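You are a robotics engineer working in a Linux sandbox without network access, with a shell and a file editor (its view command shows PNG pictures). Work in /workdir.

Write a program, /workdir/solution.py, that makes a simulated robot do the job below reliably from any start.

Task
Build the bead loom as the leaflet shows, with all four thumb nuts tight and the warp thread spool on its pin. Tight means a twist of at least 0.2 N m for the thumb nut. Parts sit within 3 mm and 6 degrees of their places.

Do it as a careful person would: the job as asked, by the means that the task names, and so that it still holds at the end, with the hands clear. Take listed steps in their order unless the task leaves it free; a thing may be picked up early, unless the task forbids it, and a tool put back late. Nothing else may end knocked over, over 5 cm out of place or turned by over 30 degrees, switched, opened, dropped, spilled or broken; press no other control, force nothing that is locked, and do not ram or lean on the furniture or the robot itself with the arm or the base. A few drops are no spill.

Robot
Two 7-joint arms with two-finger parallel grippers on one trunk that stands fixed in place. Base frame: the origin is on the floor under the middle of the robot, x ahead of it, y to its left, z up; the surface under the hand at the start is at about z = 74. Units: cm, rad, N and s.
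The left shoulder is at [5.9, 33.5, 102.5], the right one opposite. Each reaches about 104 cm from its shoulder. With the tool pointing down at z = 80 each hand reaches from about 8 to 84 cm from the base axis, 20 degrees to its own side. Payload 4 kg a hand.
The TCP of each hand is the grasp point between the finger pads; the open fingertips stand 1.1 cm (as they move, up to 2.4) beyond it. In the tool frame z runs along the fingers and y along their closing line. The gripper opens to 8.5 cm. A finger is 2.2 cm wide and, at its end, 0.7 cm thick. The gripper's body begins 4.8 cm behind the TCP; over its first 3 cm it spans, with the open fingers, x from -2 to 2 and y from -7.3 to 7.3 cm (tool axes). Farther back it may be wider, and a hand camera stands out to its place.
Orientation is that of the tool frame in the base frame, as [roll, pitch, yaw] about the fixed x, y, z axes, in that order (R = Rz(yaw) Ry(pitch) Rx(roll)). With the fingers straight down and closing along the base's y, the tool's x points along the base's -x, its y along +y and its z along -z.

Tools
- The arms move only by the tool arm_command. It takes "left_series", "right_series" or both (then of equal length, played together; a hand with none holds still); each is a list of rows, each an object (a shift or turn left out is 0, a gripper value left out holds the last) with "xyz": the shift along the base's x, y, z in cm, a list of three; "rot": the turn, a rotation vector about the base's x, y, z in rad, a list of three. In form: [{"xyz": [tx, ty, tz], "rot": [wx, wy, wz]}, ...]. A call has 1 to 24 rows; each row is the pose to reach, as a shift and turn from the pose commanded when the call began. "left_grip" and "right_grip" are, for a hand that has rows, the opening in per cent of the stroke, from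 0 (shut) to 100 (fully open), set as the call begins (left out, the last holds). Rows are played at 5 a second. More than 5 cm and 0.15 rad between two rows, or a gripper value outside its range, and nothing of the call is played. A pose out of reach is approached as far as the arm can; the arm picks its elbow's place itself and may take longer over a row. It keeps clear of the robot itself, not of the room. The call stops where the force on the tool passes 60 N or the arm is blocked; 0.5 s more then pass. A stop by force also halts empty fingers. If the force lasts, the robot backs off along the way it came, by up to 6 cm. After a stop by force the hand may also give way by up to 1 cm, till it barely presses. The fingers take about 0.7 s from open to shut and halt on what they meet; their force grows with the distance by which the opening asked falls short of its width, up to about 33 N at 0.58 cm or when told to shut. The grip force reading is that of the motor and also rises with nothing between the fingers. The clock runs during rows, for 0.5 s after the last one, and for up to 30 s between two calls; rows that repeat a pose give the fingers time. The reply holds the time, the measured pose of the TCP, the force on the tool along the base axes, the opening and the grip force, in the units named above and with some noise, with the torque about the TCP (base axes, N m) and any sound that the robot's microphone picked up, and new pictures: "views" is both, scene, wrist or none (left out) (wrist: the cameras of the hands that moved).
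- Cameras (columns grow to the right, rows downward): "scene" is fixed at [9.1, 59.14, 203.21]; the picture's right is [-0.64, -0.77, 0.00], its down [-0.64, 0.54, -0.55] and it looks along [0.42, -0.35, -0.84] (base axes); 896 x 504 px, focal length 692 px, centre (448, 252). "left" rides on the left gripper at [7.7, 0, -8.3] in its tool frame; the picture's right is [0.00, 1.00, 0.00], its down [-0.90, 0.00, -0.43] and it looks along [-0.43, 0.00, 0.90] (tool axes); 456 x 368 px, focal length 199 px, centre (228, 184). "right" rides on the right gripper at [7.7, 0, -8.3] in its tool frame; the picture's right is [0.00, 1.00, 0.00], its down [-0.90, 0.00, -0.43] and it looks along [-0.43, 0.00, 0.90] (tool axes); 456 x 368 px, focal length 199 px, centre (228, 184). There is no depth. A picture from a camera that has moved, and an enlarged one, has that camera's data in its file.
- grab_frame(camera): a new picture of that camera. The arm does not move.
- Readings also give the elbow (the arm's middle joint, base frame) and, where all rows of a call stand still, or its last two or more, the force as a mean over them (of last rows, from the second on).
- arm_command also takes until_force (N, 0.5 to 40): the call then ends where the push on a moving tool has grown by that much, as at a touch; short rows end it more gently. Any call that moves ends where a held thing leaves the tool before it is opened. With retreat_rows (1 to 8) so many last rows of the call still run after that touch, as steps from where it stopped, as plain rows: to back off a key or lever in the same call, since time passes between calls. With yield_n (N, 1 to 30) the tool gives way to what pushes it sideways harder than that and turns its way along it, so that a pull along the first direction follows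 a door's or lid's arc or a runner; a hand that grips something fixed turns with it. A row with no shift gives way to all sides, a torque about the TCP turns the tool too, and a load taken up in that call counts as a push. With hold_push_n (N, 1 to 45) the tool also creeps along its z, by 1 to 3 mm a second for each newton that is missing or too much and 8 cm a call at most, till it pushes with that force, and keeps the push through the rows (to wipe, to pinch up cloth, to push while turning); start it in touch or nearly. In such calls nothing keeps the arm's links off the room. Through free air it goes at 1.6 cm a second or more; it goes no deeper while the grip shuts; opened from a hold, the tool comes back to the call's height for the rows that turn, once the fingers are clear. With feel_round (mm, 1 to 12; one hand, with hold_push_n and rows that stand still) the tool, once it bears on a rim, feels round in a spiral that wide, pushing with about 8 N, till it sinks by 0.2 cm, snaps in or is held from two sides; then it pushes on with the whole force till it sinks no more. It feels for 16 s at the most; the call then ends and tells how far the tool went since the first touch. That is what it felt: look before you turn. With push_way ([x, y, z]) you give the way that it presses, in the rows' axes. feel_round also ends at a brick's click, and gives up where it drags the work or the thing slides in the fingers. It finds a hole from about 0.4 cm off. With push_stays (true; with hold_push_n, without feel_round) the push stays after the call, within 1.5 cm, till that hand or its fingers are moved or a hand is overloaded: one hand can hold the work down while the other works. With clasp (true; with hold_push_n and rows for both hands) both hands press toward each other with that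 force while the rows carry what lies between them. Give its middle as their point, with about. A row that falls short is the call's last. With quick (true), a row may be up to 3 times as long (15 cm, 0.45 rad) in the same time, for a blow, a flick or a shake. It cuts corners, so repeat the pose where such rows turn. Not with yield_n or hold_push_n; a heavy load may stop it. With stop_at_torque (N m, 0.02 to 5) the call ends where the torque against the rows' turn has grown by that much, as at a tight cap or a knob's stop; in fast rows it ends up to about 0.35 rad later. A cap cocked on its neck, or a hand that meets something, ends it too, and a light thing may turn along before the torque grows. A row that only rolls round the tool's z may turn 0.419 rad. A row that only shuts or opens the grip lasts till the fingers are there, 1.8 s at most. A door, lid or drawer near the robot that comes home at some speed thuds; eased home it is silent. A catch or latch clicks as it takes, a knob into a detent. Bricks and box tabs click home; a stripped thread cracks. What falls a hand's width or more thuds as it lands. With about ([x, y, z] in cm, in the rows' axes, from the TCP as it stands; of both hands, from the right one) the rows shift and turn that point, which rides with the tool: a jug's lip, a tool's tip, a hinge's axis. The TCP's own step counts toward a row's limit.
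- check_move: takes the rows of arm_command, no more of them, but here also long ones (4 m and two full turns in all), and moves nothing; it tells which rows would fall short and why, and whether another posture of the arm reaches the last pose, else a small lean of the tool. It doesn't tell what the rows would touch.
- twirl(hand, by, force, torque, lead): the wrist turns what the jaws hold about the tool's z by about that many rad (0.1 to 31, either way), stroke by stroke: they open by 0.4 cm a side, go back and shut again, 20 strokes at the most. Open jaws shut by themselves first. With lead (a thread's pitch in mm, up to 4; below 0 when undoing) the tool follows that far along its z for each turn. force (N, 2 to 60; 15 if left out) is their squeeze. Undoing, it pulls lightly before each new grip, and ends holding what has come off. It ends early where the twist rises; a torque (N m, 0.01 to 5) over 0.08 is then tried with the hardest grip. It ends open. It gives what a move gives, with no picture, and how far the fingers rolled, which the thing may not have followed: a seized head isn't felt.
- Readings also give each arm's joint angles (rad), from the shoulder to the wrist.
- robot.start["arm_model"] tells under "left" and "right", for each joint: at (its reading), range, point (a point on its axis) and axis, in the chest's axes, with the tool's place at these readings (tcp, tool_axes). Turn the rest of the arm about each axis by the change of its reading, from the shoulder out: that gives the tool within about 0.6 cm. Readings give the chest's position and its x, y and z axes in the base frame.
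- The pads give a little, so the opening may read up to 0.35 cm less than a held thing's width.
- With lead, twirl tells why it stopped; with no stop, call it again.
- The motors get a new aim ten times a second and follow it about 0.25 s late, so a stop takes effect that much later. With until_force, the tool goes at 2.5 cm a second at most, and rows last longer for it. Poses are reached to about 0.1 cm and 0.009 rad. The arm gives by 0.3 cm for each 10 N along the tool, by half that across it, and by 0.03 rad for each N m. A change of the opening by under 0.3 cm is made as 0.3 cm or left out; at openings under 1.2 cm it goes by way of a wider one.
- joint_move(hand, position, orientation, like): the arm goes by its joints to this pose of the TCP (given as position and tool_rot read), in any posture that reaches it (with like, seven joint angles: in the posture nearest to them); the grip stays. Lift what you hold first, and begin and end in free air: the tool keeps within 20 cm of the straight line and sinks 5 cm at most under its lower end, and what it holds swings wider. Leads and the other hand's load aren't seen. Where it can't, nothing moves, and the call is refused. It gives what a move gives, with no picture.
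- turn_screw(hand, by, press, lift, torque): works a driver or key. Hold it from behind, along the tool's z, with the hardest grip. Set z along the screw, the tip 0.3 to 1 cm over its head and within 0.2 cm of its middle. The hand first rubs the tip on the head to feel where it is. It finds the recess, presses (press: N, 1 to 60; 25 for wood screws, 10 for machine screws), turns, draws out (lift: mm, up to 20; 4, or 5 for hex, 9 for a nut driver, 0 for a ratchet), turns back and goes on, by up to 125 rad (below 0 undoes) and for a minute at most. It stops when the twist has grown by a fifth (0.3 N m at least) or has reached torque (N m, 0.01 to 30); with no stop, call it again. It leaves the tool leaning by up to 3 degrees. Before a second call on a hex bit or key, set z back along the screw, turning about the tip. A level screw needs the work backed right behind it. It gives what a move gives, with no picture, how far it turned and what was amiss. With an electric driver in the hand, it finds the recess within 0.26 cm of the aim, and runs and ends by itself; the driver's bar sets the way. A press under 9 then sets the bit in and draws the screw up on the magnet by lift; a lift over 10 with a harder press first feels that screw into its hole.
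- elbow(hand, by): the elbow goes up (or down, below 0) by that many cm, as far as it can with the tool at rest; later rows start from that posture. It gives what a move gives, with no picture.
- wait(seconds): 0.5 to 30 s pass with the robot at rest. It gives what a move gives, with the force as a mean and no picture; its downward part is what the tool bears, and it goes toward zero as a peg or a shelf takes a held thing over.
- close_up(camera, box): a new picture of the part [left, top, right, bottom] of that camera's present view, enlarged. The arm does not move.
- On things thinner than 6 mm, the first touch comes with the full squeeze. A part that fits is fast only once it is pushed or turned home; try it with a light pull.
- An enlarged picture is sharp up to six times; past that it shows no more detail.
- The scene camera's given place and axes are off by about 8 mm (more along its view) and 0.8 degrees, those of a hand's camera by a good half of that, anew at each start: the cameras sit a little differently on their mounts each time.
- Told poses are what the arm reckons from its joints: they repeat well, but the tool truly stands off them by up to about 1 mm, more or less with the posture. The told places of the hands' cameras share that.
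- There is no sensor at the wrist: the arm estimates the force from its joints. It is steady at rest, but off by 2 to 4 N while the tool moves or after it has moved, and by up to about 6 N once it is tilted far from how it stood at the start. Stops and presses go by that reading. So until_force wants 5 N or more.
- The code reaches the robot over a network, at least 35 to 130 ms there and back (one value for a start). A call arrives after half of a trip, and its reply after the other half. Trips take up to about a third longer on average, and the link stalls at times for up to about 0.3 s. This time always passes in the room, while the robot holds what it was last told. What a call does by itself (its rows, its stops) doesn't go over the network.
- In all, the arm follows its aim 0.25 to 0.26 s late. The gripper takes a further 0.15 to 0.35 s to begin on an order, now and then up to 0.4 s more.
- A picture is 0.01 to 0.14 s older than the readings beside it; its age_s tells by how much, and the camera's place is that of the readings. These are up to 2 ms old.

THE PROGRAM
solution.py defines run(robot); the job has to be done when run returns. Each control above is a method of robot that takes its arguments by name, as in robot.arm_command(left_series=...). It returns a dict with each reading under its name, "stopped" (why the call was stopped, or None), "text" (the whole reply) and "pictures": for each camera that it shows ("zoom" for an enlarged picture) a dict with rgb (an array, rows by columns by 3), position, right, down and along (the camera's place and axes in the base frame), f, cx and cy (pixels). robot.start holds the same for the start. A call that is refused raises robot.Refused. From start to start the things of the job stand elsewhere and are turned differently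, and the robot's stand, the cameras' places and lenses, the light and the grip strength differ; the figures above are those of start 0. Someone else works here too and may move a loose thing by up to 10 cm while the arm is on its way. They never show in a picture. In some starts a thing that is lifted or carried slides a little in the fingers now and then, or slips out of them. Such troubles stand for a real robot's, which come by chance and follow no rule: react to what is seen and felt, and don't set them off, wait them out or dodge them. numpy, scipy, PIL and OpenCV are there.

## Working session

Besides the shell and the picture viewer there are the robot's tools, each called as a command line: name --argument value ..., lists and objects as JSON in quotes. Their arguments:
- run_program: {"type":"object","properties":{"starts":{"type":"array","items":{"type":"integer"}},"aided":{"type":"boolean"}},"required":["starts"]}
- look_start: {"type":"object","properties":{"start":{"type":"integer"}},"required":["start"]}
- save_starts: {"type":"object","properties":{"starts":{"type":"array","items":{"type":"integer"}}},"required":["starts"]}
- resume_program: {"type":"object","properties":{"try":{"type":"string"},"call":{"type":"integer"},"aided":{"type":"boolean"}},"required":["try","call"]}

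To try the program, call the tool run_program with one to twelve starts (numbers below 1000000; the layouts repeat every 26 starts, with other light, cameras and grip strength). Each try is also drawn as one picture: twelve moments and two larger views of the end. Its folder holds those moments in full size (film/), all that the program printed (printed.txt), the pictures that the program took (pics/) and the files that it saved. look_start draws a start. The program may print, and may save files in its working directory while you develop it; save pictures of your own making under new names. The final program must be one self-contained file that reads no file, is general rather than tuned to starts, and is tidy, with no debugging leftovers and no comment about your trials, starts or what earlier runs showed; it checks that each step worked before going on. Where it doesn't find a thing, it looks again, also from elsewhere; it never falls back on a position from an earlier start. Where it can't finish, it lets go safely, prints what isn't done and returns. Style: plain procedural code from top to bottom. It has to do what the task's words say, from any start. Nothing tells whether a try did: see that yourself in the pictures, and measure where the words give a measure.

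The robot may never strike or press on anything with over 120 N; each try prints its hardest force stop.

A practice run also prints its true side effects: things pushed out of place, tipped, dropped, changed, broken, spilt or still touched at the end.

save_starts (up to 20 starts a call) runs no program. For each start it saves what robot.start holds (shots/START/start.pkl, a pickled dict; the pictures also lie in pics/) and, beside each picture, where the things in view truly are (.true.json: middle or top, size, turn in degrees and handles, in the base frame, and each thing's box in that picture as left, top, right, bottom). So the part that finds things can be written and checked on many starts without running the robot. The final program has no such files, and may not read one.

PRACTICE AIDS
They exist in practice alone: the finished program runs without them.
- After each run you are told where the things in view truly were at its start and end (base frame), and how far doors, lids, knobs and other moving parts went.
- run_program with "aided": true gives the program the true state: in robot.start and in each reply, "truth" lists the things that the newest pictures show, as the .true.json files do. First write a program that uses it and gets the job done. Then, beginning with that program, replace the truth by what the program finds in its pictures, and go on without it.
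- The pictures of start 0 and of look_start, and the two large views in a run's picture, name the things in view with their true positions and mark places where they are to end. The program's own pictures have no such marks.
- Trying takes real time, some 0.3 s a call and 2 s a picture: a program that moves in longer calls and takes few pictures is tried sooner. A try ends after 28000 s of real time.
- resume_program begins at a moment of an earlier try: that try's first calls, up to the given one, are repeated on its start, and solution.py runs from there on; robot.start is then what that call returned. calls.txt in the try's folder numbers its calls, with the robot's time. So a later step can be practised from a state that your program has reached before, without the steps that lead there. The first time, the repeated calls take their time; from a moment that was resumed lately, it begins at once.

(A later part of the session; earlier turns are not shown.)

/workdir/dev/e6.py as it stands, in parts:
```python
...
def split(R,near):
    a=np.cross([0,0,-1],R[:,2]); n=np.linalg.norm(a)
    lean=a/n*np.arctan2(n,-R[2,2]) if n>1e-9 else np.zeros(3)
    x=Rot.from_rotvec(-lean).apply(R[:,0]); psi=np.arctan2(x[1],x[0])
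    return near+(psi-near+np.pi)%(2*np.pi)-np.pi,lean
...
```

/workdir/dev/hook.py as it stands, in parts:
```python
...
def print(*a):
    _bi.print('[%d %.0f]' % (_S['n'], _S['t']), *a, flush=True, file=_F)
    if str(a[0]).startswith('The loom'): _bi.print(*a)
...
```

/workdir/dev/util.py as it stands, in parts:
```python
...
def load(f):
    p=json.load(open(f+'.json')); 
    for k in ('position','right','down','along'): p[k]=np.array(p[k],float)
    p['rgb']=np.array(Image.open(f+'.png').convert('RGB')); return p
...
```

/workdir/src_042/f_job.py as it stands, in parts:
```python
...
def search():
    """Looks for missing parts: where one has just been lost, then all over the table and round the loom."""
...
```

run_program --starts '[1011,122,1026,1037]' --aided true

```text
start 1011: the program ran to its end; ended at 1796 s after 517 calls; force stops 0; side effects: none; picture: runs/043_start1011/film.png
truly, at the start (base frame, cm): loom base middle [66.7, 10.7, 77.9], turned -90.0 degrees; loom side middle [75.1, 44.0, 76.0], turned -174.0 degrees; loom top rail middle [64.9, 34.0, 74.6], turned 0.0 degrees; warp roller middle [84.8, 9.2, 75.3], turned 11.0 degrees; spring bridge middle [51.6, -4.4, 75.7], turned -97.0 degrees; loom side middle [60.9, 50.8, 76.0], turned 6.0 degrees; loom top rail middle [63.3, 38.5, 74.6], turned 0.0 degrees; warp roller middle [57.4, -20.0, 75.3], turned 1.0 degrees; spring bridge middle [67.9, -33.2, 75.7], turned 99.0 degrees; warp thread spool middle [87.5, -13.3, 76.6], turned 168.0 degrees; thumb nut middle [55.2, 3.6, 74.8], turned 155.0 degrees; thumb nut middle [53.8, 16.5, 74.8], turned -124.0 degrees; thumb nut middle [55.2, -9.1, 74.8], turned -22.0 degrees; thumb nut middle [49.2, -19.9, 74.8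], turned 108.0 degrees
truly, at the end (base frame, cm): loom base middle [66.8, 10.9, 77.9], turned -90.0 degrees; loom side middle [71.4, 13.7, 77.8], turned 90.0 degrees; loom top rail middle [71.4, 13.7, 80.4], turned -90.0 degrees; warp roller middle [67.1, 26.2, 79.3], turned -91.0 degrees; spring bridge middle [66.9, 4.5, 80.3], turned -91.0 degrees; loom side middle [62.4, 13.8, 77.8], turned -90.0 degrees; loom top rail middle [62.3, 13.8, 80.4], turned -90.0 degrees; warp roller middle [67.0, 1.2, 79.3], turned -91.0 degrees; spring bridge middle [67.0, 22.9, 80.3], turned 89.0 degrees; warp thread spool middle [66.8, -4.4, 78.4], turned -142.0 degrees; thumb nut middle [71.3, 9.1, 81.8], turned -124.0 degrees; thumb nut middle [71.4, 18.1, 81.8], turned -34.0 degrees; thumb nut middle [62.3, 9.2, 81.8], turned 85.0 degrees; thumb nut middle [62.4, 18.2, 81.8], turned -146.0 degrees
The loom is built.

start 122: the program ran to its end; ended at 1793 s after 554 calls; force stops 0; side effects: none; picture: runs/043_start122/film.png
truly, at the start (base frame, cm): loom base middle [62.5, 1.3, 77.9], turned -89.0 degrees; loom side middle [68.3, 37.9, 76.0], turned -4.0 degrees; loom top rail middle [70.8, 23.6, 74.6], turned 4.0 degrees; warp roller middle [79.2, -2.1, 75.3], turned 158.0 degrees; spring bridge middle [68.4, -49.0, 75.7], turned 54.0 degrees; loom side middle [68.9, 51.8, 76.0], turned -1.0 degrees; loom top rail middle [70.8, 31.1, 74.6], turned -171.0 degrees; warp roller middle [79.7, -31.2, 75.3], turned 13.0 degrees; spring bridge middle [53.4, -39.5, 75.7], turned -25.0 degrees; warp thread spool middle [61.7, -29.1, 76.6], turned 123.0 degrees; thumb nut middle [48.5, 18.8, 74.8], turned 71.0 degrees; thumb nut middle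 [50.4, -5.7, 74.8], turned 140.0 degrees; thumb nut middle [74.2, 9.8, 74.8], turned 84.0 degrees; thumb nut middle [50.4, -13.9, 74.8], turned 173.0 degrees
truly, at the end (base frame, cm): loom base middle [62.4, 1.4, 77.9], turned -89.0 degrees; loom side middle [66.8, 4.2, 77.8], turned -89.0 degrees; loom top rail middle [57.9, 4.0, 80.4], turned -89.0 degrees; warp roller middle [62.6, -8.4, 79.3], turned 91.0 degrees; spring bridge middle [62.2, 13.3, 80.3], turned 91.0 degrees; loom side middle [57.9, 4.0, 77.8], turned -89.0 degrees; loom top rail middle [66.8, 4.2, 80.4], turned 91.0 degrees; warp roller middle [62.2, 16.6, 79.3], turned 91.0 degrees; spring bridge middle [62.5, -5.0, 80.3], turned -89.0 degrees; warp thread spool middle [62.7, -13.8, 78.4], turned 129.0 degrees; thumb nut middle [66.7, 8.7, 81.8], turned 154.0 degrees; thumb nut middle [66.9, -0.3, 81.8], turned -136.0 degrees; thumb nut middle [57.7, 8.6, 81.8], turned 136.0 degrees; thumb nut middle [57.9, -0.4, 81.8], turned -87.0 degrees
The loom is built.

start 1026: the program ran to its end; ended at 2439 s after 723 calls; force stops 0; side effects: none; picture: runs/043_start1026/film.png
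truly, at the start (base frame, cm): loom base middle [66.7, 0.7, 77.9], turned -90.0 degrees; loom side middle [61.2, 36.3, 76.0], turned -13.0 degrees; loom top rail middle [64.4, 21.5, 74.6], turned 0.0 degrees; warp roller middle [53.9, -14.2, 75.3], turned -147.0 degrees; spring bridge middle [66.7, -42.2, 75.7], turned 130.0 degrees; loom side middle [61.0, 49.3, 76.0], turned -10.0 degrees; loom top rail middle [63.7, 28.5, 74.6], turned -3.0 degrees; warp roller middle [56.7, -42.6, 75.3], turned -4.0 degrees; spring bridge middle [80.1, -26.3, 75.7], turned -176.0 degrees; warp thread spool middle [68.4, -24.2, 76.6], turned -112.0 degrees; thumb nut middle [53.9, -3.0, 74.8], turned 145.0 degrees; thumb nut middle [51.5, 5.6, 74.8], turned -158.0 degrees; thumb nut middle [65.8, -29.9, 74.8], turned -108.0 degrees; thumb nut middle [78.1, -3.5, 74.8], turned 142.0 degrees
truly, at the end (base frame, cm): loom base middle [63.6, -1.5, 77.9], turned -88.0 degrees; loom side middle [68.0, 1.3, 77.8], turned -88.0 degrees; loom top rail middle [67.9, 1.3, 80.4], turned -88.0 degrees; warp roller middle [64.0, -11.3, 79.3], turned 92.0 degrees; spring bridge middle [63.9, -8.0, 80.3], turned 93.0 degrees; loom side middle [58.9, 1.0, 77.8], turned -88.0 degrees; loom top rail middle [58.9, 1.0, 80.4], turned -87.0 degrees; warp roller middle [62.9, 13.6, 79.3], turned -87.0 degrees; spring bridge middle [63.0, 10.3, 80.3], turned 93.0 degrees; warp thread spool middle [64.2, -16.7, 78.4], turned -98.0 degrees; thumb nut middle [68.1, -3.1, 81.8], turned -131.0 degrees; thumb nut middle [67.7, 5.9, 81.8], turned -69.0 degrees; thumb nut middle [59.1, -3.5, 81.8], turned -7.0 degrees; thumb nut middle [58.7, 5.5, 81.8], turned -135.0 degrees
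The loom is built.

start 1037: the program ran to its end; ended at 2302 s after 652 calls; force stops 0; side effects: none; picture: runs/043_start1037/film.png
truly, at the start (base frame, cm): loom base middle [66.7, 10.7, 77.9], turned -90.0 degrees; loom side middle [75.1, 44.0, 76.0], turned -174.0 degrees; loom top rail middle [64.9, 34.0, 74.6], turned 0.0 degrees; warp roller middle [84.8, 9.2, 75.3], turned 11.0 degrees; spring bridge middle [51.6, -4.4, 75.7], turned -97.0 degrees; loom side middle [60.9, 50.8, 76.0], turned 6.0 degrees; loom top rail middle [63.3, 38.5, 74.6], turned 0.0 degrees; warp roller middle [57.4, -20.0, 75.3], turned 1.0 degrees; spring bridge middle [67.9, -33.2, 75.7], turned 99.0 degrees; warp thread spool middle [87.5, -13.3, 76.6], turned 168.0 degrees; thumb nut middle [55.2, 3.6, 74.8], turned 155.0 degrees; thumb nut middle [53.8, 16.5, 74.8], turned -124.0 degrees; thumb nut middle [55.2, -9.1, 74.8], turned -22.0 degrees; thumb nut middle [49.2, -19.9, 74.8], turned 108.0 degrees
truly, at the end (base frame, cm): loom base middle [66.8, 11.0, 77.9], turned -90.0 degrees; loom side middle [71.4, 13.7, 77.8], turned 90.0 degrees; loom top rail middle [71.4, 13.7, 80.4], turned -90.0 degrees; warp roller middle [67.0, 1.2, 79.3], turned -90.0 degrees; spring bridge middle [67.1, 22.9, 80.3], turned -90.0 degrees; loom side middle [62.4, 13.7, 77.8], turned -90.0 degrees; loom top rail middle [62.4, 13.7, 80.4], turned -90.0 degrees; warp roller middle [67.1, 26.2, 79.3], turned 90.0 degrees; spring bridge middle [67.0, 4.5, 80.3], turned 90.0 degrees; warp thread spool middle [66.7, -4.2, 78.4], turned -145.0 degrees; thumb nut middle [71.3, 18.2, 81.8], turned -117.0 degrees; thumb nut middle [62.3, 9.2, 81.8], turned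 100.0 degrees; thumb nut middle [71.3, 9.2, 81.8], turned 90.0 degrees; thumb nut middle [62.3, 18.2, 81.8], turned -138.0 degrees
The loom is built.
```

```bash
cd /workdir && cat > dev/trace.py <<'EOF'
import pickle,glob,sys,numpy as np,collections
np.set_printoptions(precision=1,suppress=True,linewidth=220)
for f in sys.argv[1:]:
    T=pickle.load(open(f+'/trace.pkl','rb')); last=None; print(f)
    for n,k,st,nf,t,arms in T:
        if nf<8 or nf>12: continue
        B=[x for x in t if 'base' in x[0]]; R=[x for x in t if 'roller' in x[0]]; S=[x for x in t if 'side' in x[0]]
        if not B or len(R)<2: continue
        B=B[0]; a=np.radians(B[2]); ax=np.array([-np.sin(a),np.cos(a)]); ax*=np.sign(ax[0])
        m=np.mean([r[1][:2] for r in R],0); s=np.mean([r[1][:2] for r in S],0)
        cur=(tuple(B[1]),B[2],B[3],tuple(tuple(r[1]) for r in R))
        if cur!=last: print(n,nf,'/'.join(x for x in st if x in('start_thread','tighten','roll','press','set_opening','go','let_go','wiggle','insert')),k[:5],'base',B[1],B[2],B[3],'rollers',[r[1][0] for r in R],[r[3] for r in R],'off %.1f'%(10*(m-B[1][:2])@ax),'sides %.1f'%(10*(s-B[1][:2])@ax))
        last=cur
EOF
python3 dev/trace.py runs/043_start1011 runs/043_start1037
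```

```text
runs/043_start1011
263 8 go arm_c base [66.7, 10.8, 77.9] -90.0 0 rollers [66.8, 66.8] [9, 9] off 1.0 sides 1.0
279 8 insert/start_thread/press arm_c base [66.8, 10.8, 77.9] -90.0 0 rollers [66.9, 67.0] [9, 9] off 1.5 sides 0.0
284 8 insert/start_thread arm_c base [66.8, 10.8, 77.9] -90.0 0 rollers [66.9, 67.1] [9, 9] off 2.0 sides 0.5
303 8 tighten/roll arm_c base [66.8, 10.8, 77.9] -90.0 0 rollers [66.9, 67.0] [9, 9] off 1.5 sides 0.0
307 8 tighten/set_opening arm_c base [66.8, 10.8, 77.9] -90.0 0 rollers [66.9, 67.1] [9, 9] off 2.0 sides 0.0
308 8 tighten/roll arm_c base [66.8, 10.8, 77.9] -90.0 0 rollers [66.9, 67.0] [9, 9] off 1.5 sides 0.0
309 8 tighten/roll arm_c base [66.7, 10.8, 77.9] -90.0 0 rollers [66.9, 67.0] [9, 9] off 2.5 sides 1.0
336 9 insert/start_thread/press arm_c base [66.8, 10.8, 77.9] -90.0 0 rollers [67.0, 67.0] [9, 9] off 2.0 sides 0.0
340 9 insert/start_thread arm_c base [66.8, 10.8, 77.9] -90.0 0 rollers [67.1, 67.0] [9, 9] off 2.5 sides 1.0
390 10 insert/start_thread arm_c base [66.9, 10.8, 77.9] -90.0 0 rollers [67.1, 67.0] [9, 9] off 1.5 sides 0.0
391 10 insert/start_thread arm_c base [66.8, 10.8, 77.9] -90.0 0 rollers [67.1, 67.0] [9, 9] off 2.5 sides 1.0
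443 11 insert/start_thread/press arm_c base [66.8, 10.9, 77.9] -90.0 0 rollers [67.1, 67.0] [9, 9] off 2.5 sides 1.0
447 11 insert/start_thread arm_c base [66.9, 10.9, 77.9] -90.0 0 rollers [67.1, 67.1] [9, 9] off 2.0 sides 0.5
448 11 insert/start_thread arm_c base [66.8, 10.9, 77.9] -90.0 0 rollers [67.1, 67.1] [9, 9] off 3.0 sides 1.0
449 11 tighten twirl base [66.9, 10.9, 77.9] -90.0 0 rollers [67.1, 67.1] [9, 9] off 2.0 sides 0.5
452 11 tighten twirl base [66.8, 10.9, 77.9] -90.0 0 rollers [67.1, 67.0] [9, 9] off 2.5 sides 1.0
runs/043_start1037
244 8 go arm_c base [66.8, 10.8, 77.9] -90.0 0 rollers [66.8, 67.0] [9, 9] off 1.0 sides 0.0
288 8 insert/start_thread/press arm_c base [66.7, 10.9, 77.9] -90.0 0 rollers [67.0, 67.0] [9, 9] off 3.0 sides 1.0
289 8 insert/start_thread/roll arm_c base [66.8, 10.9, 77.9] -90.0 0 rollers [67.0, 67.0] [9, 9] off 2.0 sides 0.0
300 8 tighten twirl base [66.8, 10.9, 77.9] -90.0 0 rollers [67.0, 67.1] [9, 9] off 2.5 sides 0.5
302 8 tighten/set_opening arm_c base [66.8, 10.9, 77.9] -90.0 0 rollers [67.1, 67.1] [9, 9] off 3.0 sides 0.5
305 8 tighten/roll arm_c base [66.8, 10.9, 77.9] -90.0 0 rollers [67.0, 67.1] [9, 9] off 2.5 sides 0.5
366 9 insert/start_thread/press arm_c base [66.8, 10.9, 77.9] -90.0 0 rollers [67.1, 67.1] [9, 9] off 3.0 sides 1.0
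375 9 tighten twirl base [66.8, 10.9, 77.9] -90.0 0 rollers [67.1, 67.1] [9, 9] off 3.0 sides 1.0
444 10 insert/start_thread/press arm_c base [66.9, 11.0, 77.9] -90.0 0 rollers [67.1, 67.1] [9, 9] off 2.0 sides 0.5
445 10 insert/start_thread/roll arm_c base [66.9, 10.9, 77.9] -90.0 0 rollers [67.1, 67.2] [9, 9] off 2.5 sides 1.0
448 10 insert/start_thread arm_c base [66.9, 10.9, 77.9] -90.0 0 rollers [67.2, 67.2] [9, 9] off 3.0 sides 1.0
449 10 insert/start_thread arm_c base [66.9, 10.9, 77.9] -90.0 0 rollers [67.1, 67.2] [9, 9] off 2.5 sides 1.0
453 10 tighten twirl base [66.9, 10.9, 77.9] -90.0 0 rollers [67.1, 67.1] [9, 9] off 2.0 sides 0.5
557 11 insert/start_thread/press arm_c base [66.9, 10.9, 77.9] -90.0 0 rollers [67.2, 67.1] [9, 9] off 2.5 sides 1.0
561 11 insert/start_thread arm_c base [66.9, 10.9, 78.0] -90.0 0 rollers [67.2, 67.2] [9, 9] off 3.0 sides 1.0
562 11 insert/start_thread arm_c base [66.9, 11.0, 77.9] -90.0 0 rollers [67.2, 67.2] [9, 9] off 3.0 sides 1.0
563 11 tighten twirl base [66.9, 11.0, 77.9] -90.0 0 rollers [67.1, 67.1] [9, 9] off 2.0 sides 0.5
579 11 tighten/roll arm_c base [66.8, 11.0, 77.9] -90.0 0 rollers [67.1, 67.1] [9, 9] off 3.0 sides 1.0
610 11 tighten/roll arm_c base [66.8, 11.0, 77.9] -90.0 0 rollers [67.1, 67.2] [9, 9] off 3.5 sides 1.0
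613 11 tighten twirl base [66.8, 11.0, 77.9] -90.0 0 rollers [67.0, 67.1] [9, 9] off 2.5 sides 1.0
```

```bash
cd /workdir && python3 - <<'EOF'
import glob,re,numpy as np,collections
np.set_printoptions(precision=2,suppress=True,linewidth=220)
S=collections.defaultdict(list)
for f in sum([glob.glob('runs/%s*/log.txt'%a) for a in ('029','031','032','033','040','043')],[]):
    kind=None
    for l in open(f):
        m=re.search(r'\] fit (\w+) (\w+)',l)
        if m: kind=m.groups()
        br=re.findall(r'\[([^\]]*)\]',l)
        if ' miss ' in l: S[kind,'miss'].append(np.array(br[1].split(),float)*10)
        if ' pushed 0 left' in l and float(l.split('left')[1].split()[0])<0.3: S[kind,'pushed'].append(np.r_[np.array(br[1].split(),float)*10,np.array(br[2].split(),float)])
        if ' touched ' in l: S[kind,'touched'].append(np.array(br[1].split(),float)*10)
        if ' seated ' in l and float(l.split('seated')[1].split()[0])>0.5: S[kind,'seated'].append(abs(np.array(br[1].split(),float))*10)
for k in sorted(S): v=np.array(S[k]); print(k,len(v),v.mean(0),v.std(0))
EOF
```

```text
(('bridge', 'left'), 'miss') 38 [ 0.05 -0.04] [0.26 0.29]
(('bridge', 'left'), 'pushed') 35 [ 0.22 -0.08 -0.62  0.52  3.23] [0.34 0.34 1.35 0.93 2.01]
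(('bridge', 'left'), 'seated') 36 [0.57 0.41 0.  ] [0.63 0.26 0.  ]
(('bridge', 'right'), 'miss') 94 [-0.03 -0.02] [0.32 0.3 ]
(('bridge', 'right'), 'pushed') 92 [ 0.22  0.12 -0.78 -0.46  3.25] [0.28 0.32 1.08 1.22 1.77]
(('bridge', 'right'), 'seated') 92 [0.42 0.36 0.  ] [0.35 0.26 0.  ]
(('nut', 'left'), 'miss') 191 [-0.03 -0.04] [0.31 0.27]
(('nut', 'left'), 'seated') 177 [0.47 0.49 0.51] [0.32 0.35 0.36]
(('nut', 'left'), 'touched') 191 [-0.17 -0.15] [0.42 0.39]
(('nut', 'right'), 'miss') 85 [ 0.01 -0.03] [0.35 0.33]
(('nut', 'right'), 'seated') 71 [0.35 0.47 0.42] [0.27 0.34 0.32]
(('nut', 'right'), 'touched') 85 [-0.13 -0.2 ] [0.44 0.48]
(('rail', 'left'), 'miss') 131 [0.04 0.08] [0.3  0.33]
(('rail', 'left'), 'pushed') 89 [ 0.08 -0.19 -1.01  0.29  2.84] [0.36 0.37 1.27 1.32 2.06]
(('rail', 'left'), 'seated') 124 [0.35 0.15 0.  ] [0.48 0.12 0.  ]
(('rail', 'right'), 'miss') 4 [ 0.26 -0.04] [0.18 0.2 ]
(('rail', 'right'), 'pushed') 3 [ 0.09 -0.25 -0.5  -0.67 -0.4 ] [0.12 0.3  1.5  1.65 0.91]
(('rail', 'right'), 'seated') 4 [0.38 0.36 0.  ] [0.26 0.22 0.  ]
(('roller', 'left'), 'miss') 26 [ 0.04 -0.08] [0.32 0.3 ]
(('roller', 'left'), 'pushed') 26 [ 0.36 -0.14 -0.92  0.11  3.12] [0.31 0.26 1.15 1.45 1.83]
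(('roller', 'left'), 'seated') 26 [0.7  0.25 0.  ] [0.49 0.17 0.  ]
(('roller', 'right'), 'miss') 104 [ 0.03 -0.  ] [0.3  0.31]
(('roller', 'right'), 'pushed') 103 [ 0.34  0.11 -0.66 -0.47  2.95] [0.31 0.3  1.12 1.16 1.62]
(('roller', 'right'), 'seated') 102 [0.62 0.22 0.  ] [0.45 0.13 0.  ]
(('side', 'left'), 'miss') 128 [0.07 0.06] [0.29 0.33]
(('side', 'left'), 'pushed') 89 [ 0.15 -0.19 -1.08  0.14  2.89] [0.28 0.31 1.39 1.18 1.74]
(('side', 'left'), 'seated') 128 [0.59 0.14 0.  ] [0.52 0.12 0.  ]
(('spool', 'left'), 'miss') 5 [0.14 0.03] [0.19 0.23]
(('spool', 'left'), 'pushed') 5 [ 0.1  -0.23 -1.1   0.76  5.98] [0.19 0.25 0.91 1.08 1.21]
(('spool', 'left'), 'seated') 5 [0.33 0.27 1.31] [0.51 0.17 0.58]
(('spool', 'right'), 'miss') 54 [ 0.09 -0.01] [0.3  0.28]
(('spool', 'right'), 'pushed') 54 [ 0.05 -0.01 -0.99 -0.01  2.83] [0.28 0.4  1.38 1.52 2.34]
(('spool', 'right'), 'seated') 53 [0.4  0.25 1.79] [0.29 0.19 0.48]
```

```bash
cd /workdir && cat src/b_vision.py
```

```text
# ---------------------------------------------------------------- pictures

HANDS = ("left", "right")
ON_TABLE = (2, 2, 0, 0, 0, 0.3)  # how far a thing may be off along and about the x, y and z axes
ANY_WAY = (1.5, 1.5, 1.5, 0.4, 0.3, 0.3)

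world = {}  # all that is known of the table, the things on it and the hands


def colour_cast(pictures):
    """Gains that make the grey table grey, from whole pictures of one camera."""
    pixels = np.vstack([cv2.blur(p["rgb"], (3, 3))[:200:2, ::2].reshape(-1, 3) for p in pictures]).astype(float)
    pixels = pixels[(pixels.min(1) > 60) & (pixels.max(1) < 248)]
    tints = np.log(pixels / pixels[:, 1:2])
    tint = np.zeros(3)
    for reach in (0.3, 0.15, 0.08, 0.05):
        near = norm(tints - tint) < reach
        if near.any():
            tint = np.median(tints[near], 0)
    return np.exp(-tint)


def colour_classes(rgb, gains):
    """The colour class of each pixel, by its hue and saturation."""
    smooth = cv2.GaussianBlur(rgb.astype(np.float32), (0, 0), 0.7)
    clipped = np.clip((smooth.min(2, keepdims=True) - 225) / 25, 0, 1)
    red, green, blue = np.moveaxis(smooth * (gains + (1 - gains) * clipped), 2, 0)
    hue = np.degrees(np.arctan2(green - blue, red - green))
    strength = np.hypot(green - blue, red - green) / (smooth.max(2) + 25)
    light = smooth.mean(2)
    dark = light / np.percentile(light, 85)
    pale = ((strength < 0.09) & (dark > 0.75)).astype(np.float32)
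    table_light = cv2.blur(light * pale, (121, 121)) / (cv2.blur(pale, (121, 121)) + 1e-6)
    glint = (dark > 1.04) & (light > 1.12 * table_light)  # brass under a lamp
    classes = np.where(glint, YELLOW, np.where(dark < 0.4, HAND, GREY)).astype(np.uint8)
    classes[(np.abs(hue) > 140) & (strength > 0.14)] = TEAL
    classes[(hue > 35.5) & (hue < 115) & (strength > 0.13)] = YELLOW
    classes[(hue > 0) & (hue <= 35.5) & (strength > np.where(dark < 0.55, 0.06, 0.09))] = BROWN
    classes[(hue > -50) & (hue <= 4) & (strength > 0.3)] = RED
    return classes


def told_camera(picture):
    axes = np.stack([picture["right"], picture["down"], picture["along"]], 1)
    return make_pose(picture["position"], Rotation.from_matrix(axes).as_rotvec())


def make_view(hand, picture, width):
    """A picture of a hand's camera, with the place of the tool at that moment."""
    rgb = np.asarray(picture["rgb"])
    return {"hand": hand, "tool": told_camera(picture) @ inverse(world["told_mount"][hand]), "f": picture["f"],
            "centre": np.array([picture["cx"], picture["cy"]]), "rgb": rgb.astype(np.float32),
            "classes": colour_classes(rgb, world["gains"][hand]), "width": width, "carried": []}


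def camera_of(view):
    return view["tool"] @ world["mount"][view["hand"]]


def to_pixels(view, local):
    """Pixels of points that are given in the camera's frame."""
    return view["centre"] + view["f"] * local[..., :2] / np.maximum(local[..., 2:], 0.5)


def rays_through(view, pixels):
    return np.c_[(pixels - view["centre"]) / view["f"], np.ones(len(pixels))] @ camera_of(view)[:3, :3].T


def sample(image, pixels, mode=cv2.INTER_LINEAR):
    pixels = (pixels - 0.5).astype(np.float32)
    return cv2.remap(image, pixels[..., 0], pixels[..., 1], mode, borderMode=cv2.BORDER_REPLICATE)


def in_picture(view, pixels, margin):
    height, width = view["classes"].shape
    return ((pixels > margin) & (pixels < np.array([width, height]) - margin)).all(-1)


def first_hits(origin, rays, things):
    """For each ray, where it first meets one of the things (in ray lengths), and the colour there."""
    depth, colour = np.full(len(rays), np.inf), np.full(len(rays), -1)
    lengths = norm(rays)
    for thing in things:
        start, ways = apply(inverse(thing["pose"]), origin), rays @ thing["pose"][:3, :3]

        def passing(ball):
            to_centre = ball["centre"] - start
            return np.nonzero(to_centre @ to_centre - (ways @ to_centre / lengths) ** 2 < ball["radius"] ** 2)[0]

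        for solid in thing["shape"]["solids"] if len(passing(thing["shape"])) else ():
            near = passing(solid)
            if len(near) == 0:
                continue
            slope = ways[near] @ solid["normals"].T
            slope[np.abs(slope) < 1e-9] = 1e-9
            cross = (solid["offsets"] - solid["normals"] @ start) / slope
            enter, leave = np.where(slope < 0, cross, -np.inf).max(1), np.where(slope > 0, cross, np.inf).min(1)
            hit = (enter < leave) & (enter > 0) & (enter < depth[near])
            depth[near[hit]], colour[near[hit]] = enter[hit], solid["colour"]
    return depth, colour


def foreground(view):
    """The hand, and what it carried, as they show in its own camera's view."""
    hand = hand_at(view["tool"], view["width"])
    solids = hand["shape"]["solids"]
    return [dict(hand, shape=dict(hand["shape"], solids=solids[:1] + solids[4:]))] + view["carried"]


# ---------------------------------------------------------------- fitting outlines

def outline(view, thing, others):
    """The points of a thing's outline that should show in the view, with their outward normals in pixels."""
    camera = camera_of(view)
    to_camera = inverse(camera) @ thing["pose"]
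    edges, is_rim = thing["shape"]["edges"], thing["shape"]["is_rim"]
    to_eye = inverse(to_camera)[:3, 3] - edges[:, :3]
    facing = (edges[:, 6:9] * to_eye).sum(1) / norm(to_eye), (edges[:, 9:12] * to_eye).sum(1)
    local = apply(to_camera, edges[:, :3])
    keep = np.where(is_rim, facing[0] > 0.3, (facing[0] > 0) != (facing[1] > 0))
    keep &= (edges[:, 12] != GREY) & (local[:, 2] > 2) & in_picture(view, to_pixels(view, local), 4)
    edges, is_rim, local = edges[keep], is_rim[keep], local[keep]
    pixels, own = to_pixels(view, local), edges[:, 12]
    along = to_pixels(view, apply(to_camera, edges[:, :3] + 0.01 * edges[:, 3:6])) - pixels
    normal = along[:, ::-1] * (1, -1) / (norm(along)[:, None] + 1e-12)
    outward = edges[:, 9:12] + edges[:, 6:9] * ~is_rim[:, None]
    outward = to_pixels(view, apply(to_camera, edges[:, :3] + 0.01 * outward)) - pixels
    normal *= np.sign((normal * outward).sum(1))[:, None]
    scene = [thing] + foreground(view) + without(others, thing)
    depth, outer = first_hits(camera[:3, 3], rays_through(view, pixels + 3 * normal), scene)
    inner = first_hits(camera[:3, 3], rays_through(view, pixels - 2 * normal), scene)[1]
    keep = (norm(along) * local[:, 2] / view["f"] > 0.003) & (inner == own)
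    keep &= np.where(is_rim, outer == own, (outer != own) & (depth > local[:, 2] - 0.3))
    return {"points": edges[keep, :3], "pixels": pixels[keep], "normal": normal[keep], "colour": own[keep],
            "is_rim": is_rim[keep], "scale": view["f"] / local[keep, 2]}


def match_edges(view, line, reach):
    """Seeks the edge across each outline point, up to reach (cm) away. Gives its offset in pixels, or nan."""
    if len(line["points"]) == 0:
        return np.zeros(0)
    span = np.maximum(reach * line["scale"], 2.5)
    step = np.maximum(span / 20, 0.5)
    offsets = np.arange(-28, 29) * step[:, None]
    pixels = line["pixels"][:, None] + offsets[..., None] * line["normal"][:, None]
    rgb = sample(view["rgb"], pixels)
    own = (sample(view["classes"], pixels, cv2.INTER_NEAREST) == line["colour"][:, None]).astype(float)
    light = rgb.max(2)
    middle = np.arange(8, 49)
    inside = np.max([own[:, middle - k] for k in (2, 4, 6)], 0) * 0.5 + (own[:, middle - 4] + own[:, middle - 7]) / 4
    outside = 1 - (own[:, middle + 4] + own[:, middle + 5] + own[:, middle + 7]) / 3
    darker = light[:, middle + 3] < 0.75 * light[:, middle - 3]
    outside = np.where(line["is_rim"][:, None], np.maximum(outside, darker), outside)
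    change = norm(rgb[:, 2:] - rgb[:, :-2]) / np.sqrt(light[:, 1:-1] + 30)
    change = np.pad(change, ((0, 0), (1, 1)))
    peak = (change[:, middle] >= change[:, middle - 1]) & (change[:, middle] > change[:, middle + 1])
    valid = peak & (inside > 0.7) & (outside > 0.6) & (change[:, middle] > 0.4) & in_picture(view, pixels[:, middle], 2)
    valid &= np.abs(offsets[:, middle]) <= span[:, None]
    score = valid * change[:, middle] * inside * outside / (1 + (offsets[:, middle] / span[:, None]) ** 2)
    rows, best = np.arange(len(score)), middle[score.argmax(1)]
    before, top, after = (change[rows, best + k] for k in (-1, 0, 1))
    found = offsets[rows, best] + step * np.clip(0.5 * (before - after) / (before - 2 * top + after - 1e-9), -0.5, 0.5)
    return np.where(valid.any(1), found, np.nan)


def edge_terms(view, thing, line, target):
    """Distances (pixels) from outline points to their edges, and their slopes by the thing's and the camera's pose."""
    to_camera = inverse(camera_of(view)) @ thing["pose"]
    local = apply(to_camera, line["points"])
    pixels, normal = to_pixels(view, local), line["normal"]
    slope = np.c_[normal * view["f"], -(normal * (pixels - view["centre"])).sum(1)] / local[:, 2:]
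    own = slope @ to_camera[:3, :3]
    return (((target - pixels) * normal).sum(1), np.c_[own, np.cross(line["points"], own)],
            -np.c_[slope, np.cross(local, slope)])


def fit(views, things, freedom, others=(), reaches=(1.2, 0.6, 0.3, 0.15), mount_freedom=None):
    """Moves the things so that their outlines meet the edges in the views.

    freedom tells how far each may be off along and about its own axes, or the base frame's if it is ON_TABLE.
    With mount_freedom, the camera's place on the hand is fitted along with them.
    Each thing gets "support", the share of its outline that each view shows, and "spread", how sure its pose is.
    """
    scene = list(things) + without(others, *things)
    hand = views[0]["hand"]
    priors = [inverse(thing["pose"]) for thing in things] + [inverse(world["mount"][hand])]
    limits = np.r_[np.tile(freedom, len(things)), mount_freedom if mount_freedom is not None else np.zeros(6)]
    frames = [thing["pose"][:3, :3] if freedom is ON_TABLE else np.eye(3) for thing in things]
    axes = block_diag(*np.repeat(frames, 2, 0), np.eye(6))
    stiffness = axes.T @ np.diag(1 / np.maximum(limits, 1e-4) ** 2) @ axes
    for reach in reaches:
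        matches = []
        for number, view in enumerate(views):
            for index, thing in enumerate(things):
                line = outline(view, thing, scene)
                found = match_edges(view, line, reach)
                matches.append((number, index, line, line["pixels"] + found[:, None] * line["normal"]))
        for softness in (1, 0.5, 0.33, 0.25):
            drifts = [prior @ pose for prior, pose in zip(priors, [t["pose"] for t in things] + [world["mount"][hand]])]
            matrix = stiffness.copy()
            vector = -stiffness @ np.concatenate([np.r_[drift[:3, 3], turn_of(drift)] for drift in drifts])
            tally = np.zeros((len(things), 2, len(views)))
            for number, index, line, target in matches:
                miss, by_thing, by_camera = edge_terms(views[number], things[index], line, target)
                found = np.isfinite(miss)
                miss = np.nan_to_num(miss)
                noise = np.hypot(1.0, 0.07 * line["scale"])
                weight = found / noise ** 2 / (1 + (miss / np.maximum(softness * reach * line["scale"], 0.7)) ** 2) ** 2
                slopes = np.c_[by_thing, by_camera]
                slots = np.r_[6 * index:6 * index + 6, len(limits) - 6:len(limits)]
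                matrix[np.ix_(slots, slots)] += slopes.T @ (slopes * weight[:, None])
                vector[slots] += slopes.T @ (weight * miss)
                tally[index, :, number] = (found & (np.abs(miss) < 1 + 0.1 * line["scale"])).sum(), len(miss)
            steps = np.linalg.solve(matrix, vector).reshape(-1, 6)
            for thing, step in zip(things, steps):
                thing["pose"] = thing["pose"] @ make_pose(step[:3], step[3:])
            if mount_freedom is not None:
                world["mount"][hand] = world["mount"][hand] @ make_pose(steps[-1, :3], steps[-1, 3:])
    spreads = np.sqrt(np.diag(np.linalg.inv(matrix))).reshape(-1, 6)
    for thing, (met, expected), spread in zip(things, tally, spreads):
        thing.update(support=met / (expected + 3), spread=spread)
```

```bash
cd /workdir && cat src/e_plan.py; sed -n 368,405p src/f_job.py
```

```text
# ---------------------------------------------------------------- choosing grasps

# For each part: its width in the jaws, and how high in its own frame the fingertips may end.
GRIPS = {"side": (1.6, (1.6, 2.5)), "rail": (1.6, (0.2,)), "roller": (2.4, (-0.95,)), "bridge": (1.4, (1.4,)),
         "nut": (2.55, (0.45,)), "spool": (3.15, (1.8,)), "stud": (0.6, (3.0,))}

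# For each part that can be set upright again: its width along x, and where the jaws can take it so.
PIVOTS = {"side": (4.5, ((-12.25, 0, 4.05), (12.25, 0, 4.05))), "bridge": (7.0, ((0, 0, 2.4),)),
          "nut": (2.55, ((0, 0, 1.08),)), "spool": (3.15, ((0, 0, 2.5),))}
TAKE_MARGINS = (0.3, 0.55, 0.9)  # between each finger and the part
PUT_MARGINS = (0.3, 0.5)


def make_grasp(width, point, tilt, lean=0.0, cost=0.0, across=False):
    """A grasp in a part's frame. The fingertips end at the height of the point; the jaws close along y, or across."""
    tool = make_pose(turn=(lean, 0, 0)) @ tilted((0, 0, 0), 0, tilt)
    tool = make_pose(turn=across * np.pi / 2 * UP) @ tool
    pads = np.array(point) + (np.cos(tilt) + 0.75 * abs(np.sin(tilt))) * UP
    return {"tool": shifted(tool, pads - (tip_reach(width) - 1) * tool[:3, 2]), "width": width, "least": width - 0.3,
            "cost": cost + 3 * abs(tilt) + 12 * abs(lean), "square": lean == 0 and not across, "lie": 0,
            "margin": np.inf}


def upright_grasps(kind):
    """The ways to take an upright part. Those that aren't square only serve to fetch it from afar."""
    width, heights = GRIPS[kind]
    tilts = (0, 0.15, 0.3, 0.45, 0.6, 0.75)
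    shifts = (0, 3, -3) if kind in ("side", "rail") else (0,)
    grasps = [make_grasp(width, (x, 0, z), tilt, cost=0.5 * abs(x) + 2 * (z - heights[0]))
              for x in shifts for z in heights for tilt in tilts]
    if kind in ("side", "rail", "bridge"):
        grasps += [make_grasp(width, (x, 0, heights[0] + 1.25 * abs(lean)), tilt, lean, 0.3 * abs(x))
                   for x in ((0,) if kind == "bridge" else (0, -6, -11)) for tilt in (0, 0.3, 0.6)
                   for lean in (0.15, -0.15, 0.3, -0.3, 0.42, -0.42)]
        grasps += [dict(make_grasp(width, (x, 0, heights[0]), tilt, cost=0.5 * abs(x)), square=False)
                   for x in (-7, -11) for tilt in tilts if kind != "bridge"]
    if kind == "roller":
        grasps += [make_grasp(7.0, (0, 0, z), tilt, cost=3, across=True)
                   for tilt, z in ((0.3, 0.3), (0.5, 0.15), (0.7, 0.05), (0.9, -0.1))]
    if kind == "nut":
        grasps = [dict(grasp, square=index == 0) for index, grasp in enumerate(grasps)]
    return grasps


def pivot_grasps(kind, lie):
    """The ways to take a part that has fallen over, with the jaws closing along the line about which it has to turn.

    The "lie" of each is the angle at which it can set the part down: near enough to upright (to lying, if it is upside
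    down) for it to settle there, or else the one that it has.
    """
    width, points = PIVOTS[kind]
    goal = 0 if lie < 2 else LIES[kind][-2]
    grasps = []
    for point, side, swing in product(points, (-1, 1), np.arange(-0.6, 0.8, 0.1)):
        if kind not in ROUND and side * swing < -0.01:  # its teeth can only be reached from their open side
            continue
        options = []
        for depth in (0.9, 0.6, 0.35, 0.1):
            tool = make_pose(point, (-lie, 0, 0)) @ tilted((0, 0, 0), side * np.pi / 2, swing)
            tool = tool @ make_pose((0, 0, depth - tip_reach(width)))
            clear = [angle for angle in (goal, goal + 0.1, goal + 0.2, goal + 0.28, lie)
                     if -0.65 < swing - side * (lie - angle) < 1.0
                     and lowest([hand_at(resting(kind, angle) @ tool, width)]) > 0.14]
            if lie in clear:
                cost = 2 * abs(swing) + 3 * (0.9 - depth) + (12 if clear[0] == lie else 6 * (clear[0] - goal))
                options.append({"tool": tool, "width": width, "least": width - 0.3, "cost": cost, "square": False,
                                "lie": clear[0], "margin": 0.35 if kind == "side" else np.inf})
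        grasps += sorted(options, key=lambda grasp: grasp["cost"])[:1]
    return grasps


def tipping_grasps():
    """The ways to take a rail that stands on its flank, and to set it down past its balance."""
    frames = [make_pose(turn=(-np.pi / 2, 0, 0)) @ make_pose((0, -0.6, -0.8), heading * UP) for heading in (0, np.pi)]
    return [dict(grasp, tool=frame @ grasp["tool"], square=False, lie=0.85, margin=0.3)
            for frame in frames for grasp in (make_grasp(1.2, (0, 0, 1.1), tilt) for tilt in (0, 0.3, 0.6))]


@lru_cache(maxsize=None)
def plucking_grasps(kind, lie):
    """The ways to take a part across its length at any angle, and to set it down at the same one."""
    grasps = []
    for heading in np.arange(0, turn_period(kind, lie) - 0.01, np.pi / 6 if kind in ROUND else np.pi):
        frame = make_pose(turn=(-lie, 0, 0)) @ make_pose(turn=heading * UP)
        corners = apply(inverse(frame), SHAPES[kind]["corners"])
        low, high = corners.min(0), corners.max(0)
        size, middle = high - low, (low + high) / 2
        shifts = (0, 3, -3, 7, -7) if size[0] > 20 else (0, 2, -2) if size[0] > 10 else (0, 0.5, -0.5)
        for x, depth, tilt, lean in product(shifts, (0.8, 0.55), (0, 0.3, -0.3, 0.6), (0, 0.25, -0.25, 0.5, -0.5)):
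            point = (middle[0] + x, middle[1], high[2] - depth * size[2] + 1.25 * abs(lean))
            grasp = make_grasp(size[1] + 0.5 * abs(lean), point, tilt, lean, 12 + 4 * abs(x) / size[0] ** 0.5 - depth)
            grasps.append(dict(grasp, tool=frame @ grasp["tool"], least=0.9, square=False, lie=lie))
    return grasps


@lru_cache(maxsize=None)
def grasps_of(kind, lie=0):
    if lie == 0:
        return upright_grasps(kind)
    if lie not in LIES[kind]:
        return []
    return pivot_grasps(kind, lie) if kind in PIVOTS else tipping_grasps()


def alike(kind, pose, lie=0):
    """The poses in which the part looks the same as in this one."""
    return [pose @ make_pose(turn=turn * UP) for turn in np.arange(0, 6.28, turn_period(kind, lie))]


def overhead(kind, pose, grasp):
    """The tool's pose at the height of travel, straight over where it holds the part."""
    tool = pose @ grasp["tool"]
    return shifted(tool, max(CARRY - lowest([make_thing(kind, pose), hand_at(tool, grasp["width"])]), 0) * UP)


def reach_cost(hand, kind, pose, grasp):
    tool = pose @ grasp["tool"]
    if norm(wrist_of(hand, tool)) > REACH:
        return np.inf
    return max(strain(hand, tool), strain(hand, overhead(kind, pose, grasp)))


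def free_opening(pose, grasp, obstacles, margins):
    """The widest opening, by these margins, with which the hand can come straight down to the grasp; or None."""
    tool, widest = pose @ grasp["tool"], None
    obstacles = sorted(obstacles, key=lambda thing: norm(centre_of(thing) - tool[:3, 3]))
    for opening in [min(grasp["width"] + 2 * min(margin, grasp["margin"]), STROKE) for margin in margins]:
        hands = [hand_at(shifted(tool, height * UP), opening) for height in (0, 2, 4.5, 8)]
        if lowest(hands[:1]) < 0.1 or any(gap(hand, thing, room) < room for hand in hands for thing in obstacles
                                          for room in [1.2 if thing["kind"] == "leaflet" else 0.12]):
            break
        widest = opening
    return widest


def reachable_ends(hand, kind, pose, grasp, lie=0):
    """The alike poses at which the hand reaches this grasp, each with its cost, the easiest first."""
    ends = [(reach_cost(hand, kind, same, grasp), same) for same in alike(kind, pose, lie)]
    return sorted([end for end in ends if end[0] < np.inf], key=lambda end: end[0])


def free_end(ends, grasp, obstacles, margins):
    """The first of these ends that leaves room for the hand: its pose and the opening; or None."""
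    for _, pose in ends:
        opening = free_opening(pose, grasp, obstacles, margins)
        if opening:
            return {"pose": pose, "opening": opening}
    return None


def grasp_cost(hand, grasp):
    """Grasps that have gone wrong before come later."""
    return grasp["cost"] + 0.5 * world["failures"].count((hand, id(grasp))) ** 2


def plan_direct(parts, seat):
    """The easiest way to take one of these parts and set it in its seat with the same grasp, or None."""
    kind, options = parts[0]["kind"], []
    for hand in HANDS:
        for grasp in [grasp for grasp in grasps_of(kind) if grasp["square"]]:
            puts = reachable_ends(hand, kind, seat, grasp)
            for part in [part for part in parts if puts and part["lie"] == 0]:
                takes = reachable_ends(hand, kind, part["pose"], grasp)
                if takes:
                    distance = norm(centre_of(part) - seat[:3, 3])
                    cost = grasp_cost(hand, grasp) + takes[0][0] + puts[0][0] + 0.02 * distance
                    options.append((cost, hand, part, grasp, takes, puts))
    for _, hand, part, grasp, takes, puts in sorted(options, key=lambda option: option[0]):
        obstacles = without(all_things(), part)
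        take = free_end(takes, grasp, obstacles, TAKE_MARGINS)
        put = take and free_end(puts, grasp, obstacles, PUT_MARGINS)
        if put:
            return {"hand": hand, "part": part, "grasp": grasp, "take": take, "put": put}
    return None


def ways_to_take(parts, things):
    """The ways in which a hand can take one of these parts, the easiest first."""
    options = []
    for part in parts:
        kind, lie = part["kind"], part["lie"]
        grasps = grasps_of(kind, lie) + (plucking_grasps(kind, lie) if lie or is_stray(part) else [])
        for hand, grasp in product(HANDS, grasps):
            takes = reachable_ends(hand, kind, part["pose"], grasp, lie)
            if takes:
                options.append((grasp_cost(hand, grasp) + takes[0][0], hand, part, grasp, takes))
    for _, hand, part, grasp, takes in sorted(options, key=lambda option: option[0]):
        take = free_end(takes, grasp, without(things, part), TAKE_MARGINS)
        if take:
            yield {"hand": hand, "part": part, "grasp": grasp, "take": take}


def free_ground(obstacles):
    """For each cell of the table's map, how far it is to the nearest obstacle or to the table's edge."""
    free = world["top"].astype(np.uint8)
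    for thing in obstacles:
        rows, columns = cell_of(apply(thing["pose"], thing["shape"]["corners"]))
        cv2.fillConvexPoly(free, cv2.convexHull(np.c_[columns, rows].astype(np.int32)), 0)
    return cv2.distanceTransform(free, cv2.DIST_L2, 3) * CELL


def free_spot(hand, kind, pose, grasp, lie, obstacles, onward=()):
    """Where the hand can set the part on the table at this angle, near this pose; or None.

    onward lists hands with grasps, one of which has to reach the part there.
    """
    room, rest = free_ground(obstacles), resting(kind, lie)
    spots = GRID[::8, ::8][room[::8, ::8] > 4]
    found = []
    for spot in spots[np.argsort(norm(spots - pose[:2, 3]))]:
        for turn in np.arange(-3.2, 3, 0.4):
            there = make_pose((*spot, 0), (yaw_of(pose) + turn) * UP) @ rest
            if room[cell_of(apply(there, SHAPES[kind]["edges"][::7, :3]))].min() < 2.5:
                continue
            cost = 0.15 * norm(spot - pose[:2, 3]) + 0.5 * abs(turn) + reach_cost(hand, kind, there, grasp)
            if onward and cost < np.inf:
                sames = alike(kind, there, lie)
                cost += min(strain(other, shifted(same @ way["tool"], CARRY * UP), REACH - 1) + way["cost"]
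                            for other, way in onward for same in sames[::len(sames) // 6 + 1])
            if cost < np.inf:
                found.append((cost, there))
        if len(found) > 250:
            break
    put = free_end(sorted(found, key=lambda end: end[0]), grasp, obstacles, PUT_MARGINS)
    return put and dict(put, lie=lie)


def next_grasps(part, seat):
    """The hands and grasps for a part's next move: to its seat or, if it has fallen over, upright."""
    kind, lie = part["kind"], part["lie"]
    ways = sorted(product(HANDS, grasps_of(kind, lie)), key=lambda way: way[1]["cost"])
    if lie:
        return [(hand, grasp) for hand, grasp in ways if grasp["lie"] != lie][:4]
    return [(hand, grasp) for hand, grasp in ways
            if seat is not None and grasp["square"] and reachable_ends(hand, kind, seat, grasp)][:8]


def plan_relay(parts, seat=None, keep_out=()):
    """A way to move one of these parts to a free spot on the table, setting it upright if need be; or None."""
    tried = []
    for plan in ways_to_take(parts, all_things()):
        hand, part, grasp = plan["hand"], plan["part"], plan["grasp"]
        if (hand, id(grasp)) not in tried and len(tried) < 12:
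            tried.append((hand, id(grasp)))
            onward = next_grasps(part, seat) if grasp["lie"] == part["lie"] else ()
            obstacles = without(all_things(), part) + list(keep_out)
            plan["put"] = free_spot(hand, part["kind"], plan["take"]["pose"], grasp, grasp["lie"], obstacles, onward)
            if plan["put"]:
                return plan
    return None


def plan_touch(kind, place, grasps, margin):
    """The easiest way to this place in the loom's frame: a hand, a grasp, and the place as it is turned for them."""
    base = world["base"]["pose"]
    options = [(cost + grasp["cost"], hand, grasp, pose) for hand, grasp in product(HANDS, grasps)
               for cost, pose in reachable_ends(hand, kind, base @ place, grasp)]
    for _, hand, grasp, pose in sorted(options, key=lambda option: option[0]):
        if free_opening(pose, grasp, world["loose"] + world["fixtures"], (margin,)):
            return hand, grasp, inverse(base) @ pose
    raise Trouble(f"no hand can get at the {kind}")


def plan_slide(part):
    """A way to draw a part along with the shut fingers on its top, at best to where it can be taken; or None."""
    obstacles, corners = without(all_things(), part), apply(part["pose"], part["shape"]["corners"])
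    top, yaw = np.r_[centre_of(part)[:2], corners[:, 2].max()], yaw_of(part["pose"])

    def moved(shift):
        return dict(part, pose=shifted(part["pose"], shift))

    room, options = min(clearance([moved(0.4 * UP)], obstacles), 0.3) - 0.1, []
    for length, angle in product((1.2, 2.5, 5, 9, 15, 22), yaw + np.arange(12) * np.pi / 6):
        shift = length * np.array([np.cos(angle), np.sin(angle), 0])
        way = [moved(share * shift + 0.4 * UP) for share in np.linspace(0.1, 1.1, 8)]
        if clearance(way, obstacles) > room and world["top"][cell_of(corners + 1.5 * shift)].all():
            freed = sum(any(ways_to_take([moved(share * shift)], obstacles)) for share in (0.4, 0.7, 1))
            options.append((-freed, abs(length - 4) if freed else -length, shift))
    for _, _, shift in sorted(options, key=lambda option: option[:2]):
        for tilt, lean, heading, hand in product((0, 0.3, 0.6), (0, 0.3, -0.3), yaw + np.arange(12) * np.pi / 6, HANDS):
            grasp = make_grasp(0, (0, 0, 0), tilt, lean)
            way = [make_pose(top + share * shift, heading * UP) for share in np.linspace(0, 1, 6)]
            tools = [shifted(pose @ grasp["tool"], height * UP) for pose in way for height in (0, CARRY)]
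            if (all(strain(hand, tool) < 3 for tool in tools)
                    and all(free_opening(pose, grasp, obstacles, (0.2,)) for pose in way)):
                return {"hand": hand, "part": part, "tool": tools[0], "shift": shift}
    return None



# ---------------------------------------------------------------- bringing the base within reach

def loom_seat(x, y, z, yaw=0.0):
    return make_pose((x, y, z), yaw * UP)


def studs_in_reach(base, margin):
    """Whether a hand can stand upright over each stud, as it must to turn the nut."""
    def reach(hand, stud):
        return norm(np.r_[stud[:2], world["table"] + CARRY + 2.9 + WRIST] - SHOULDERS[hand])

    return all(min(reach(hand, stud) for hand in HANDS) < REACH - margin
               for stud in apply(base, [(x, y, 0) for x, y in STUDS]))


def plan_drag():
    """The shortest pull that brings the studs within reach, with the parts that lie in its way."""
    loom, options = joined([world["base"]] + world["fitted"]), []
    for angle in np.arange(-0.6, 0.61, 0.2):
        shifts = [length * np.array([-np.cos(angle), np.sin(angle), 0]) for length in np.arange(1, 20, 0.5)]
        shift = next((shift for shift in shifts if studs_in_reach(shifted(loom["pose"], shift), 1.2)), None)
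        if shift is not None:
            swept = [dict(loom, pose=shifted(loom["pose"], share * shift)) for share in (0.5, 1.15)]
            in_way = [part for part in world["loose"] if clearance([part], swept) < 1.5]
            off_table = not world["top"][cell_of(apply(swept[1]["pose"], SHAPES["base"]["corners"]))].all()
            options.append((norm(shift) + 4 * abs(angle) + 8 * len(in_way) + 30 * off_table, shift, swept, in_way))
    if not options:
        raise Trouble("the base is out of reach")
    return min(options, key=lambda option: option[0])[1:]


def drag_base():
    """Clears the way and pulls the base nearer by the stud that is next to its middle."""
    shift, swept, in_way = plan_drag()
    print('drag', shift, [part['kind'] for part in in_way])  #D
    if in_way:
        plan = plan_relay(in_way[:1], keep_out=swept)
```

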